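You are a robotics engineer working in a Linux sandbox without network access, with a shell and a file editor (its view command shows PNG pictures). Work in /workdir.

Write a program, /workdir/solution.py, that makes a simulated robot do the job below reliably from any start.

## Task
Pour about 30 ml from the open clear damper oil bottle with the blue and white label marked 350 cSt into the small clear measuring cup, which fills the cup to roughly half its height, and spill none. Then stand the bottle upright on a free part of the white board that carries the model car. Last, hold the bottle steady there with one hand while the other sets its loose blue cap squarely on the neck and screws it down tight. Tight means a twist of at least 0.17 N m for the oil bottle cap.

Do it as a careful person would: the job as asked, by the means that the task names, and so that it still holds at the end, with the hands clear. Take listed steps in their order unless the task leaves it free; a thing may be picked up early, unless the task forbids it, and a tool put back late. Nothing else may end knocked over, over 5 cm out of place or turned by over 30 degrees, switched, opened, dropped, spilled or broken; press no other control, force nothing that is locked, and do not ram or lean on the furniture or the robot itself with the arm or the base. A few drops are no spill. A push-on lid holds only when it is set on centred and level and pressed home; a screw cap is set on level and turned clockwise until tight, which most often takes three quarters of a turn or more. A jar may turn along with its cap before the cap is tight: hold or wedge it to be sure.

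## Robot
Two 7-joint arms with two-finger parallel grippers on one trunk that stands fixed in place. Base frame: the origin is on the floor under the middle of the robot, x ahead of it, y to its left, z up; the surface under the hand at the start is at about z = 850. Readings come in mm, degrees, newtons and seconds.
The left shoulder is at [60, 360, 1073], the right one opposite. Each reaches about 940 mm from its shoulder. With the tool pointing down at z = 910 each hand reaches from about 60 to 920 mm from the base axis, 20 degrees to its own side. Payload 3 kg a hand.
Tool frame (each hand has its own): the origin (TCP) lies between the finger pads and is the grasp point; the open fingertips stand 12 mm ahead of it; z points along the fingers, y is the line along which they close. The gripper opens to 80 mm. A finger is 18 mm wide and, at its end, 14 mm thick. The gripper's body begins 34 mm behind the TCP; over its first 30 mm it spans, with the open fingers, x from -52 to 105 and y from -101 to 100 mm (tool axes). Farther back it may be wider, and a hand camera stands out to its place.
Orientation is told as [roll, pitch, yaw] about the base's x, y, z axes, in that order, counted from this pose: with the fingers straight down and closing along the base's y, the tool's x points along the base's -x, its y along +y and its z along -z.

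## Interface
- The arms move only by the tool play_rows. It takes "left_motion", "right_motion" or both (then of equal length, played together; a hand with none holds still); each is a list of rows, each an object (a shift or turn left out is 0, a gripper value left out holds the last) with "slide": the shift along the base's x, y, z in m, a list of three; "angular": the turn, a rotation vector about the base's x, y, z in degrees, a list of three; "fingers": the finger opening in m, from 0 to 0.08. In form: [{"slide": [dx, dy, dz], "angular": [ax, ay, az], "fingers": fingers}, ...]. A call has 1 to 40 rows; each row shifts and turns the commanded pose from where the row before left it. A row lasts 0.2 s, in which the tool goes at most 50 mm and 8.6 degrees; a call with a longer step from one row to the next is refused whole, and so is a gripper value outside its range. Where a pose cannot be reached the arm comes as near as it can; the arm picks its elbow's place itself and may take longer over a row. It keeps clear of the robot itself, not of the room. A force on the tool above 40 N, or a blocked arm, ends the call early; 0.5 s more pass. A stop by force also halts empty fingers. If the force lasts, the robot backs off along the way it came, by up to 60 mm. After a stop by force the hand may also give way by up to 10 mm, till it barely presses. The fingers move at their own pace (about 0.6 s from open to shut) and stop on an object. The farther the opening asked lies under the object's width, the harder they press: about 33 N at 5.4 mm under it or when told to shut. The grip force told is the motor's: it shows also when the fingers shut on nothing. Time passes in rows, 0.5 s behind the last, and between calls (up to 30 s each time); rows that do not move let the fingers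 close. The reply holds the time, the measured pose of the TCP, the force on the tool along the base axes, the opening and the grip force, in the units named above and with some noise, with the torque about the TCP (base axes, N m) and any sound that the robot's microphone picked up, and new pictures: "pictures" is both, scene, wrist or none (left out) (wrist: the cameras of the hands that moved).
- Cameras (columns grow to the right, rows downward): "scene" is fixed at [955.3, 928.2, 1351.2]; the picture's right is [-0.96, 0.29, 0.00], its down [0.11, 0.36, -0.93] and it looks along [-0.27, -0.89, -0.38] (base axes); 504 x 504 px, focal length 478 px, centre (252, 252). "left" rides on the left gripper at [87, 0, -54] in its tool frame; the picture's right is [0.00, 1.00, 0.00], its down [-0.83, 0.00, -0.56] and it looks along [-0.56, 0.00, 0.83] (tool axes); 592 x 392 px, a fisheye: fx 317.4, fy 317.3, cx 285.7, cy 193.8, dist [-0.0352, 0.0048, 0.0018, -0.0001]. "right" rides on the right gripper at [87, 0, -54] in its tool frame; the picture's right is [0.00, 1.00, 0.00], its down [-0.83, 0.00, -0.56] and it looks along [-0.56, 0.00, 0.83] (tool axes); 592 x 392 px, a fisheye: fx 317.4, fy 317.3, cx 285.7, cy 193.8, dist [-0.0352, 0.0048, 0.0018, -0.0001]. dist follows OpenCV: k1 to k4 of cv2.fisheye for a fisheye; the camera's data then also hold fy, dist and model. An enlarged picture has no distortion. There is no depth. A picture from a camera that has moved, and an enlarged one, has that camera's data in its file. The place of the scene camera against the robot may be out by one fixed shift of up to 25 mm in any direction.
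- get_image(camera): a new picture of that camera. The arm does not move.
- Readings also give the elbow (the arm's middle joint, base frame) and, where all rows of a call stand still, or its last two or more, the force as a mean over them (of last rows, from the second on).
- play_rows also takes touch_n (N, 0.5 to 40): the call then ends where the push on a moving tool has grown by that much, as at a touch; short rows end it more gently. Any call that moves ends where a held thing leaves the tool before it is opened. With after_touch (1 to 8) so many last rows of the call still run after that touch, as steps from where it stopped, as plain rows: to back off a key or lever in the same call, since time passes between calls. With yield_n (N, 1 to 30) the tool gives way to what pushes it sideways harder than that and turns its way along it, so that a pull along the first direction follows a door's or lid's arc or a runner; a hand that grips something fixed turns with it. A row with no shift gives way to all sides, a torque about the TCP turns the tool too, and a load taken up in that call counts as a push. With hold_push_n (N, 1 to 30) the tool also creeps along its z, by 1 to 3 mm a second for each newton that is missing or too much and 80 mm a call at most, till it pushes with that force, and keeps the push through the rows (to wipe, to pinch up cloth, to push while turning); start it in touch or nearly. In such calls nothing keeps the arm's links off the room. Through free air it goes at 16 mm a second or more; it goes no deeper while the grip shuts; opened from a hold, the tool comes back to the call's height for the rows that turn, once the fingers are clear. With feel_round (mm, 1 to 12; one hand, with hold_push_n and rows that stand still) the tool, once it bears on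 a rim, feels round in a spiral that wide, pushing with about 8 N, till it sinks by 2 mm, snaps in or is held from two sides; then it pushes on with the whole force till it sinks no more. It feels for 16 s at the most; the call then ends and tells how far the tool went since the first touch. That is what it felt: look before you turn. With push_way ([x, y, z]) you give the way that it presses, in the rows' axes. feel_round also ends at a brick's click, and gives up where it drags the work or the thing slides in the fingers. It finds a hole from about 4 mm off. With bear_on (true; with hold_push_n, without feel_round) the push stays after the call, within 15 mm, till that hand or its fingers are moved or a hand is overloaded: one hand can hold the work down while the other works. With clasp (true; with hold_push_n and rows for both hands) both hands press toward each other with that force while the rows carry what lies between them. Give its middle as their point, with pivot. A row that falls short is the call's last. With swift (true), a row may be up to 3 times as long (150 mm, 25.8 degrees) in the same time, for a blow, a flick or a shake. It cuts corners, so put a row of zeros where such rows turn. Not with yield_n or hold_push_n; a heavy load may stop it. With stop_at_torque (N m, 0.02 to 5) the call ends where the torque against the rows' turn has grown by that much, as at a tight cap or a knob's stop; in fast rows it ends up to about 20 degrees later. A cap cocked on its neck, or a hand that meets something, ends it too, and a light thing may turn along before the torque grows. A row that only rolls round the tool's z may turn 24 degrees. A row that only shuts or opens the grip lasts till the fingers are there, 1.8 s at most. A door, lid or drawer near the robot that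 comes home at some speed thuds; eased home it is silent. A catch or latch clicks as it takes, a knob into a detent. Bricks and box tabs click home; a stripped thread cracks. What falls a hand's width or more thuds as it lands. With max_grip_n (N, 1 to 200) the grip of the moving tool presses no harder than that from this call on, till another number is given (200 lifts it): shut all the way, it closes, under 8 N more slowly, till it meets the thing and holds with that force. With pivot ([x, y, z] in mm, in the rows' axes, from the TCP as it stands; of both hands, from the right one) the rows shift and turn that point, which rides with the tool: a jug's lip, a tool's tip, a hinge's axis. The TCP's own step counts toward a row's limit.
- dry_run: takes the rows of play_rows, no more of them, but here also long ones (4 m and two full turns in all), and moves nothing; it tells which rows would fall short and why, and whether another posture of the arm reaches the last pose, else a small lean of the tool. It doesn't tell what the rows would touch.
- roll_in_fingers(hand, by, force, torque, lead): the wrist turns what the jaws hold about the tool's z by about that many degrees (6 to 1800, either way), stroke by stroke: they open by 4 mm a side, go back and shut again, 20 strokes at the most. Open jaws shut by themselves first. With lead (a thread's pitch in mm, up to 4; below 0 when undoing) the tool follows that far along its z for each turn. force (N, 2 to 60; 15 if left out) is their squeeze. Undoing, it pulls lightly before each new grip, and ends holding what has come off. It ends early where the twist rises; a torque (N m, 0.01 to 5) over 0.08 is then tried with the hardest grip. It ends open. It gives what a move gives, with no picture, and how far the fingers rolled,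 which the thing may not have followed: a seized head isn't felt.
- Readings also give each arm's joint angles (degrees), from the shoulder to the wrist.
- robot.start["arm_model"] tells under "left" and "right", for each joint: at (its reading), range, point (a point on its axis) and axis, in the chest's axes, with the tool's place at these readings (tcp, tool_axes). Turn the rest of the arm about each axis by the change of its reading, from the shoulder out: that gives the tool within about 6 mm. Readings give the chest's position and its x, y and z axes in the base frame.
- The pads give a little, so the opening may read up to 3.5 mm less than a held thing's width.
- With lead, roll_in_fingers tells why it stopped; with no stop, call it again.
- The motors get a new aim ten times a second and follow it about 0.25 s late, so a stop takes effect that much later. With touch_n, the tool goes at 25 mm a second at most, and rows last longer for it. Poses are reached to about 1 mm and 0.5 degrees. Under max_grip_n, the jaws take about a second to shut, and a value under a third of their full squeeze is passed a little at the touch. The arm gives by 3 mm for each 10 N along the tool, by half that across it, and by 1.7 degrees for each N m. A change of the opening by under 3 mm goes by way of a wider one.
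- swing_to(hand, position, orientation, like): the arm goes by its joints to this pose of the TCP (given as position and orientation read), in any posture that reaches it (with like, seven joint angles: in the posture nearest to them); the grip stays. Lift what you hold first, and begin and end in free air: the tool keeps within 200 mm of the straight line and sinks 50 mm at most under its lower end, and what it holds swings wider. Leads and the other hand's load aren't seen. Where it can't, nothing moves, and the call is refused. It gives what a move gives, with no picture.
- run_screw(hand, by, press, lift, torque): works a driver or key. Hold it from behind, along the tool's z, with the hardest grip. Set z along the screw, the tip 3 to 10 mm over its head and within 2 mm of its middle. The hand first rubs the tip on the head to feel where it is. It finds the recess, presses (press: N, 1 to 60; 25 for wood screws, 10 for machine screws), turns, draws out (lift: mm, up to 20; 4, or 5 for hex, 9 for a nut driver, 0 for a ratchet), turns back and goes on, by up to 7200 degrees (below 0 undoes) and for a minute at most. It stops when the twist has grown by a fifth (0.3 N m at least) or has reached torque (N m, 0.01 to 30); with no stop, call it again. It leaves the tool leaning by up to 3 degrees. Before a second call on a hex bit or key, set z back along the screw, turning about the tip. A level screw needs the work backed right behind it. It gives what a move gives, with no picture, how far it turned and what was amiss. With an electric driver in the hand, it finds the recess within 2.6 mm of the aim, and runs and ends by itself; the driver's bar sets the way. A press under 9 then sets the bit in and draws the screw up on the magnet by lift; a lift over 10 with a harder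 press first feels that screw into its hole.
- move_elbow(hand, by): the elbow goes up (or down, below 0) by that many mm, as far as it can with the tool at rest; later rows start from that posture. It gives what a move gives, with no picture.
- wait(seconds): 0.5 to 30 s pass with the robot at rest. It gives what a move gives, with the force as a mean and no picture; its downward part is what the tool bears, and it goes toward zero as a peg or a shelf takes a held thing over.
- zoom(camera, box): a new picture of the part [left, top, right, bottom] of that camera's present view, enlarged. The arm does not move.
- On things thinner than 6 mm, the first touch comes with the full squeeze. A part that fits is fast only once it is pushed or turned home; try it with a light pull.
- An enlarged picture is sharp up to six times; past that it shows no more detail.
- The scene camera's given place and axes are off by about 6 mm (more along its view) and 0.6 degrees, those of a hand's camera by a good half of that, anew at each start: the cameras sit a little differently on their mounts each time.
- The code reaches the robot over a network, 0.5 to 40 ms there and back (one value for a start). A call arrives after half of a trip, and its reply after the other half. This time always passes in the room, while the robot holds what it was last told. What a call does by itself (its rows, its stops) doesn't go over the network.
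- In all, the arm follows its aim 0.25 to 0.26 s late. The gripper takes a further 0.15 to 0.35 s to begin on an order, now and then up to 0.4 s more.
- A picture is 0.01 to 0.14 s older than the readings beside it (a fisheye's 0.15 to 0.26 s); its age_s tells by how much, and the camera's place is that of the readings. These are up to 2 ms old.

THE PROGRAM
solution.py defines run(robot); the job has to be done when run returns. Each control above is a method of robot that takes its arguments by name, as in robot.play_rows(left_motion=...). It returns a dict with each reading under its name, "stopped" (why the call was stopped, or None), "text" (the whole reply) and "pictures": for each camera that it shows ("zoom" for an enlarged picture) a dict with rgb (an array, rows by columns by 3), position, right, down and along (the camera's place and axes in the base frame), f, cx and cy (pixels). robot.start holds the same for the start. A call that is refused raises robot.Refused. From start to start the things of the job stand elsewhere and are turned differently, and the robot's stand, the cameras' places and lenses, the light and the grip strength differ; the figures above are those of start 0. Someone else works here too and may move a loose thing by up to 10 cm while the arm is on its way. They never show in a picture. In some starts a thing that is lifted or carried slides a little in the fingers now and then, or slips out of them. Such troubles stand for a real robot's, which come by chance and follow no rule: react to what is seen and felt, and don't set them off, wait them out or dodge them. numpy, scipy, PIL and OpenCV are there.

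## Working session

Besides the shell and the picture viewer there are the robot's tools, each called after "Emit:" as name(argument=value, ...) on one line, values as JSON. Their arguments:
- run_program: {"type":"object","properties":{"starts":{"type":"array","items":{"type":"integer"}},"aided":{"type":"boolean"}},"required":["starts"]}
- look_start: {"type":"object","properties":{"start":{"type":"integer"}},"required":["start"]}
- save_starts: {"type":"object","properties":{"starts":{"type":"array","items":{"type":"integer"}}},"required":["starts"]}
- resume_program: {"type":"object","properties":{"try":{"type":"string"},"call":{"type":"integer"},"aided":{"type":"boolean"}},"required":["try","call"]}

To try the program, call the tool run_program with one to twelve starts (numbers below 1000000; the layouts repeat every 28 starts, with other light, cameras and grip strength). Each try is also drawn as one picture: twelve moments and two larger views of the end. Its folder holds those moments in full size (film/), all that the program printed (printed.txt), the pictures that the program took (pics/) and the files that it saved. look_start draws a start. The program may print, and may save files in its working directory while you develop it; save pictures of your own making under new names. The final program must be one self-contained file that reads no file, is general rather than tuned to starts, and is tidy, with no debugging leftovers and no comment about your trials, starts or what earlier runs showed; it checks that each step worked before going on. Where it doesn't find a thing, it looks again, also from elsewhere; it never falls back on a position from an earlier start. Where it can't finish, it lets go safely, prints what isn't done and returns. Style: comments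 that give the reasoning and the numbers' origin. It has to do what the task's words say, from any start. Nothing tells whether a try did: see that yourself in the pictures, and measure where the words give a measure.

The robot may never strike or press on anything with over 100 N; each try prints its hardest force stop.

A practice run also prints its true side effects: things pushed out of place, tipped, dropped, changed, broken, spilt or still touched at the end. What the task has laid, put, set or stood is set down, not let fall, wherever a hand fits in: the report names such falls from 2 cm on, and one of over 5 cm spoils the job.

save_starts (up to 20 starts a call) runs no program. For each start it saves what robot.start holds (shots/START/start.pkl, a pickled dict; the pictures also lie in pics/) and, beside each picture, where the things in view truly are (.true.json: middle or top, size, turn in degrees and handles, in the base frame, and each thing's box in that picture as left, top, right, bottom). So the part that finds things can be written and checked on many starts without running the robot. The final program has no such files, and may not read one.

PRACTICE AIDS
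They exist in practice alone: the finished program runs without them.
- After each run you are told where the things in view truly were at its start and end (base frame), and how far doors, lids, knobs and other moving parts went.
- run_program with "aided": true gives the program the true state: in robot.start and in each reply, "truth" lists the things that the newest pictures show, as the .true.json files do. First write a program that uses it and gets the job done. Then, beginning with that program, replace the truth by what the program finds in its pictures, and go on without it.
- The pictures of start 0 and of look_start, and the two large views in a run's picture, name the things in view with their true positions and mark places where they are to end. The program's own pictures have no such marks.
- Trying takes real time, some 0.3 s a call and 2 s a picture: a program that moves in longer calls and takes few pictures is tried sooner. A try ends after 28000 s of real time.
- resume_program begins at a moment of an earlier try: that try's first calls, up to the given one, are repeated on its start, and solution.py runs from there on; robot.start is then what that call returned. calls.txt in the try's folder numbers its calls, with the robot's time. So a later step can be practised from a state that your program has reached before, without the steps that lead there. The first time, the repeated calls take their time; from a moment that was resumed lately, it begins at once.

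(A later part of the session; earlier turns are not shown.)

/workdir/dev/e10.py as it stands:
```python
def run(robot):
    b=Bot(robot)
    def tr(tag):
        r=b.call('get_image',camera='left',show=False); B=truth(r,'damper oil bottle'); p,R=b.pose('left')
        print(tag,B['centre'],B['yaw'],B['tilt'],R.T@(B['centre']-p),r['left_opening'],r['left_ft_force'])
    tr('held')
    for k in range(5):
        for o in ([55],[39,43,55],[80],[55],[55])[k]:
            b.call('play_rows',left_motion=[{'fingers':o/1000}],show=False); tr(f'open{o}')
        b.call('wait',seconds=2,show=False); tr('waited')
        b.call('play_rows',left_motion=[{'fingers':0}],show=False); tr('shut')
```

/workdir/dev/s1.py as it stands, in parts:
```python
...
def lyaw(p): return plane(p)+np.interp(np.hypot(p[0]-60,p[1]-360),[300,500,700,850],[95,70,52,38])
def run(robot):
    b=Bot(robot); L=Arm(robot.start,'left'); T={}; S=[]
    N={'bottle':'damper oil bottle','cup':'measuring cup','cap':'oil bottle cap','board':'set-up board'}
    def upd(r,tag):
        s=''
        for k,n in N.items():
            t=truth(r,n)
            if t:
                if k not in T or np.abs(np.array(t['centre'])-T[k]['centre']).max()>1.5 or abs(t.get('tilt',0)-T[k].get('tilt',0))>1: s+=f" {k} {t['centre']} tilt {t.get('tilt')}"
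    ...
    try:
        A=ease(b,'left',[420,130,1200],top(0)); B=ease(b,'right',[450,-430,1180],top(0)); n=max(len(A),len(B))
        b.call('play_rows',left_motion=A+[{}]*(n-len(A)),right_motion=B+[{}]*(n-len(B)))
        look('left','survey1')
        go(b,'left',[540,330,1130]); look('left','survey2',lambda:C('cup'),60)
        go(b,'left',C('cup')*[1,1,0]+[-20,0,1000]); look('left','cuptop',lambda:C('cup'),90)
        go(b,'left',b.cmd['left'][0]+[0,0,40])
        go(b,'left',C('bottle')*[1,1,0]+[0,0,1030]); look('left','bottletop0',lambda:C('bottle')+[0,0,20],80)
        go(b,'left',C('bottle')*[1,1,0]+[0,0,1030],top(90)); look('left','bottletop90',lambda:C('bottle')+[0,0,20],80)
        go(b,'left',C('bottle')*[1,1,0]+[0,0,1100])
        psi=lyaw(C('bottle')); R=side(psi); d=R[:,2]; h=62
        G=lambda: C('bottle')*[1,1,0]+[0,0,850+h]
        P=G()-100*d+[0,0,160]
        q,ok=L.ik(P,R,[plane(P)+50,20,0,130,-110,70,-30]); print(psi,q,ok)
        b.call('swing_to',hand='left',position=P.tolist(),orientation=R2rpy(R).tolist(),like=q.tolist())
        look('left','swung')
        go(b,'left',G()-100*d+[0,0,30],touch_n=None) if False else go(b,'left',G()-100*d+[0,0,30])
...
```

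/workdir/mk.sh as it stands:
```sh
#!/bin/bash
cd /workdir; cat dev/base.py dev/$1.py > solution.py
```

View /workdir/view/a.png

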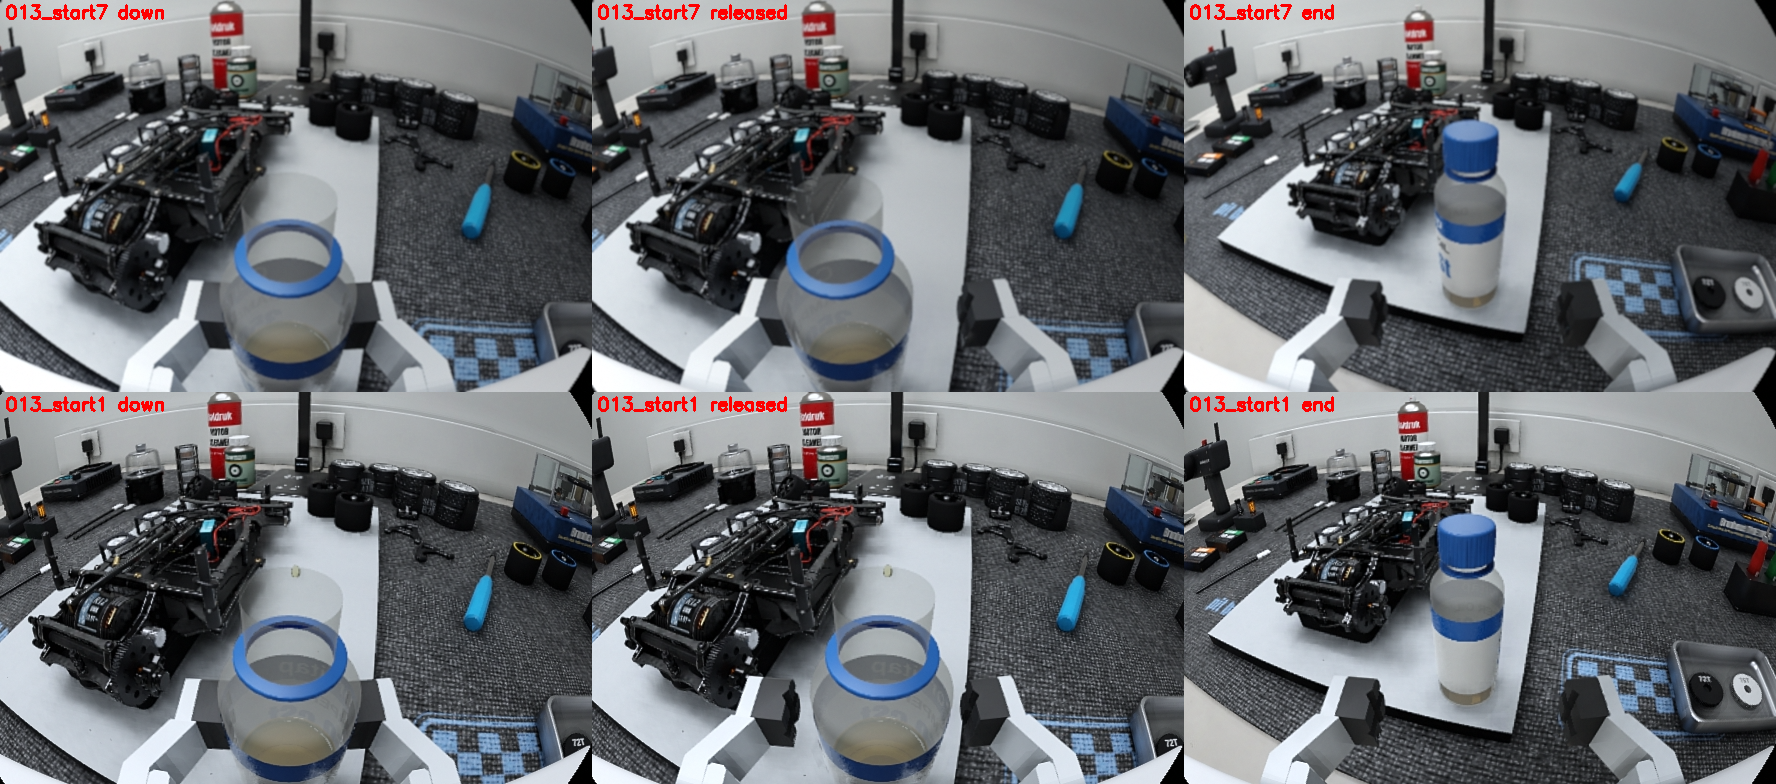

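Emit:
resume_program(try="013_start7", call=95, aided=true)

```text
start 7: the program crashed; ended at 112 s after 1 calls; force stops 0; side effects: oil is still touched; oil/cap is still touched; picture: runs/014_start7/film.png
truly, at the start (base frame, mm): damper oil bottle middle [530.0, -246.0, 905.0], turned 161.0 degrees; measuring cup middle [623.0, 231.0, 882.0], turned 177.0 degrees; set-up board middle [858.0, 0.0, 860.0], turned -90.0 degrees; rear axle middle [699.0, -8.0, 904.0], turned to 0.0 degrees (shut 0.0, open 360.0); pinion gear middle [721.0, -33.0, 907.0], turned to -0.0 degrees (shut 0.0, open 360.0); wheel hub middle [699.0, -46.0, 904.0], turned to 0.0 degrees (shut 0.0, open 360.0); plus battery lead middle [803.0, 28.0, 914.0]; minus battery lead middle [801.0, 19.0, 903.0]; model car chassis middle [823.0, 0.0, 918.0], turned -90.0 degrees; car stand middle [790.0, 6.0, 877.0], turned -90.0 degrees; gear grease lid middle [842.0, 106.0, 884.0], turned -87.0 degrees; cleaning swab middle [765.0, 252.0, 855.0], turned -22.0 degrees; jar holder middle [842.0, 106.0, 879.0], turned -108.0 degrees; gear grease jar middle [842.0, 106.0, 877.0], turned -87.0 degrees; dusting brush middle [688.0, -494.0, 858.0], turned -20.0 degrees; tie rod middle [868.0, 21.0, 916.0], turned to 0.0 degrees (shut -15.0, open 15.0)
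truly, at the end (base frame, mm): damper oil bottle middle [681.0, -115.0, 922.0], turned -178.0 degrees; measuring cup middle [623.0, 231.0, 882.0], turned 177.0 degrees; set-up board middle [858.0, 0.0, 860.0], turned -90.0 degrees; oil bottle cap middle [670.0, -345.0, 1070.0], turned -75.0 degrees; wheel hub middle [699.0, -46.0, 904.0], turned to 0.0 degrees (shut 0.0, open 360.0); pinion gear middle [721.0, -33.0, 907.0], turned to -0.0 degrees (shut 0.0, open 360.0); rear axle middle [699.0, -8.0, 904.0], turned to 0.0 degrees (shut 0.0, open 360.0); car stand middle [790.0, 6.0, 877.0], turned -90.0 degrees; model car chassis middle [823.0, 0.0, 918.0], turned -90.0 degrees; plus battery plug middle [772.0, 35.0, 913.0], turned -69.0 degrees; minus battery lead middle [801.0, 19.0, 903.0]; plus battery lead middle [803.0, 28.0, 914.0]; spur gear middle [710.0, -304.0, 859.0], turned -90.0 degrees; spur gear middle [710.0, -354.0, 859.0], turned -90.0 degrees; parts tray middle [710.0, -330.0, 863.0], turned -90.0 degrees; tie rod middle [884.0, -17.0, 914.0], turned to -0.0 degrees (shut -15.0, open 15.0)
truly, parts that move: rear axle turns from 0 (shut) to 360 (open) degrees: 0 at the start, 0 to 0 on the way, 0 at the end; pinion gear turns from 0 (shut) to 360 (open) degrees: -0 at the start, -0 to -0 on the way, -0 at the end; wheel hub turns from 0 (shut) to 360 (open) degrees: 0 at the start, 0 to 0 on the way, 0 at the end; tie rod turns from -15 (shut) to 15 (open) degrees: 0 at the start, 0 to 0 on the way, -0 at the end; lap timer reset key slides from 0 (shut) to 1 (open) mm: -0 at the start, -0 to -0 on the way, -0 at the end; transmitter steering wheel turns from 0 (shut) to 35 (open) degrees: 0 at the start, 0 to 0 on the way, 0 at the end; transmitter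 power switch slides from 0 (shut) to 10 (open) mm: 0 at the start, 0 to 0 on the way, 0 at the end; lap timer start key slides from 0 (shut) to 1 (open) mm: -0 at the start, -0 to -0 on the way, -0 at the end
Traceback (most recent call last):
  File "solution.py", line 137, in run
    tr('held')
    ~~^^^^^^^^
  File "solution.py", line 136, in tr
    print(tag,B['centre'],B['yaw'],B['tilt'],R.T@(B['centre']-p),r['left_opening'],r['left_ft_force'])
                                                                 ~^^^^^^^^^^^^^^^^
KeyError: 'left_opening'
```

```bash
cd /workdir; sed -i "s/r\['left_opening'\],r\['left_ft_force'\]/b.last.get('left_opening'),b.last.get('left_ft_force')/; s/b=Bot(robot)$/b=Bot(robot)/" dev/e10.py; ./mk.sh e10; python - <<'EOF'
import re
print(open('/workdir/runs/014_start7/printed.txt').read()[-600:])
EOF
```

```text
Traceback (most recent call last):
  File "solution.py", line 137, in run
    tr('held')
    ~~^^^^^^^^
  File "solution.py", line 136, in tr
    print(tag,B['centre'],B['yaw'],B['tilt'],R.T@(B['centre']-p),r['left_opening'],r['left_ft_force'])
                                                                 ~^^^^^^^^^^^^^^^^
KeyError: 'left_opening'
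```

Emit:
resume_program(try="013_start7", call=94, aided=true)

```text
start 7: the program ran to its end; ended at 141 s after 35 calls; force stops 0; side effects: oil is still touched; oil/cap is still touched; picture: runs/015_start7/film.png
truly, at the start (base frame, mm): damper oil bottle middle [530.0, -246.0, 905.0], turned 161.0 degrees; measuring cup middle [623.0, 231.0, 882.0], turned 177.0 degrees; set-up board middle [858.0, 0.0, 860.0], turned -90.0 degrees; rear axle middle [699.0, -8.0, 904.0], turned to 0.0 degrees (shut 0.0, open 360.0); pinion gear middle [721.0, -33.0, 907.0], turned to -0.0 degrees (shut 0.0, open 360.0); wheel hub middle [699.0, -46.0, 904.0], turned to 0.0 degrees (shut 0.0, open 360.0); plus battery lead middle [803.0, 28.0, 914.0]; minus battery lead middle [801.0, 19.0, 903.0]; model car chassis middle [823.0, 0.0, 918.0], turned -90.0 degrees; car stand middle [790.0, 6.0, 877.0], turned -90.0 degrees; gear grease lid middle [842.0, 106.0, 884.0], turned -87.0 degrees; cleaning swab middle [765.0, 252.0, 855.0], turned -22.0 degrees; jar holder middle [842.0, 106.0, 879.0], turned -108.0 degrees; gear grease jar middle [842.0, 106.0, 877.0], turned -87.0 degrees; dusting brush middle [688.0, -494.0, 858.0], turned -20.0 degrees; tie rod middle [868.0, 21.0, 916.0], turned to 0.0 degrees (shut -15.0, open 15.0)
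truly, at the end (base frame, mm): damper oil bottle middle [680.0, -115.0, 922.0], turned -178.0 degrees; measuring cup middle [623.0, 231.0, 882.0], turned 177.0 degrees; set-up board middle [858.0, 0.0, 860.0], turned -90.0 degrees; oil bottle cap middle [670.0, -345.0, 1070.0], turned -75.0 degrees; wheel hub middle [699.0, -46.0, 904.0], turned to 0.0 degrees (shut 0.0, open 360.0); pinion gear middle [721.0, -33.0, 907.0], turned to -0.0 degrees (shut 0.0, open 360.0); rear axle middle [699.0, -8.0, 904.0], turned to 0.0 degrees (shut 0.0, open 360.0); car stand middle [790.0, 6.0, 877.0], turned -90.0 degrees; model car chassis middle [823.0, 0.0, 918.0], turned -90.0 degrees; plus battery plug middle [772.0, 35.0, 913.0], turned -69.0 degrees; minus battery lead middle [801.0, 19.0, 903.0]; plus battery lead middle [803.0, 28.0, 914.0]; spur gear middle [710.0, -304.0, 859.0], turned -90.0 degrees; spur gear middle [710.0, -354.0, 859.0], turned -90.0 degrees; parts tray middle [710.0, -330.0, 863.0], turned -90.0 degrees; tie rod middle [884.0, -17.0, 914.0], turned to -0.0 degrees (shut -15.0, open 15.0)
truly, parts that move: rear axle turns from 0 (shut) to 360 (open) degrees: 0 at the start, 0 to 0 on the way, 0 at the end; pinion gear turns from 0 (shut) to 360 (open) degrees: -0 at the start, -0 to -0 on the way, -0 at the end; wheel hub turns from 0 (shut) to 360 (open) degrees: 0 at the start, 0 to 0 on the way, 0 at the end; tie rod turns from -15 (shut) to 15 (open) degrees: 0 at the start, 0 to 0 on the way, -0 at the end; lap timer reset key slides from 0 (shut) to 1 (open) mm: -0 at the start, -0 to -0 on the way, -0 at the end; transmitter steering wheel turns from 0 (shut) to 35 (open) degrees: 0 at the start, 0 to 0 on the way, 0 at the end; transmitter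 power switch slides from 0 (shut) to 10 (open) mm: 0 at the start, 0 to 0 on the way, 0 at the end; lap timer start key slides from 0 (shut) to 1 (open) mm: -0 at the start, -0 to -0 on the way, -0 at the end
held [681.0, -115.0, 922.0] -178.0 0 [-7.6  0.1  0.2] 35.3 [0.3, 0.3, 0.2]
open55 [680.0, -115.0, 922.0] -178.0 0 [-7.6 -0.2 -0.7] 55.4 [0.3, -0.2, 0.7]
waited [680.0, -115.0, 922.0] -178.0 0 [-7.6 -0.2 -0.7] 55.4 [0.4, 0.8, -0.1]
shut [680.0, -115.0, 922.0] -178.0 0 [-7.7 -0.2 -0.8] 35.0 [-0.3, 0.5, 0.5]
open39 [680.0, -115.0, 922.0] -178.0 0 [-7.7 -0.2 -0.8] 38.9 [-0.3, -0.2, -1.3]
open43 [680.0, -115.0, 922.0] -178.0 0 [-7.7 -0.2 -0.8] 43.0 [-0.2, -0.1, 0.2]
open55 [680.0, -115.0, 922.0] -178.0 0 [-7.7 -0.2 -0.8] 54.9 [-0.1, 0.0, -0.4]
waited [680.0, -115.0, 922.0] -178.0 0 [-7.7 -0.2 -0.7] 54.9 [0.3, -0.4, 0.4]
shut [680.0, -115.0, 922.0] -178.0 0 [-7.6 -0.2 -0.8] 35.2 [-0.2, -0.1, 0.7]
open80 [680.0, -115.0, 922.0] -178.0 0 [-7.7 -0.2 -0.8] 79.8 [0.2, 0.2, 0.2]
waited [680.0, -115.0, 922.0] -178.0 0 [-7.6 -0.2 -0.7] 79.8 [0.4, 0.3, -0.4]
shut [680.0, -115.0, 922.0] -178.0 0 [-7.6 -0.2 -0.7] 35.2 [-0.1, 0.2, 0.2]
open55 [680.0, -115.0, 922.0] -178.0 0 [-7.6 -0.2 -0.8] 55.2 [0.2, 0.1, -0.2]
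waited [680.0, -115.0, 922.0] -178.0 0 [-7.6 -0.2 -0.7] 55.2 [-0.3, 0.3, -0.5]
shut [680.0, -115.0, 922.0] -178.0 0 [-7.7 -0.2 -0.8] 35.1 [0.0, 0.6, -0.2]
open55 [680.0, -115.0, 922.0] -178.0 0 [-7.7 -0.2 -0.8] 55.2 [0.7, -0.7, -0.6]
waited [680.0, -115.0, 922.0] -178.0 0 [-7.7 -0.2 -0.7] 55.2 [0.2, 0.9, 0.7]
shut [680.0, -115.0, 922.0] -178.0 0 [-7.7 -0.2 -0.8] 35.2 [-0.1, 0.5, 0.2]
```

```bash
cd /workdir; sed -i "s/top(90)); look('left','bottletop90'/top(-90)); look('left','bottletop90'/" dev/s1.py; sed -i "s/^def run(robot):/import sys\ndef run(robot):\n    sys.stdout=open('log.txt','w',buffering=1)/" dev/s1.py; ./mk.sh s1
```

```text
(no output)
```

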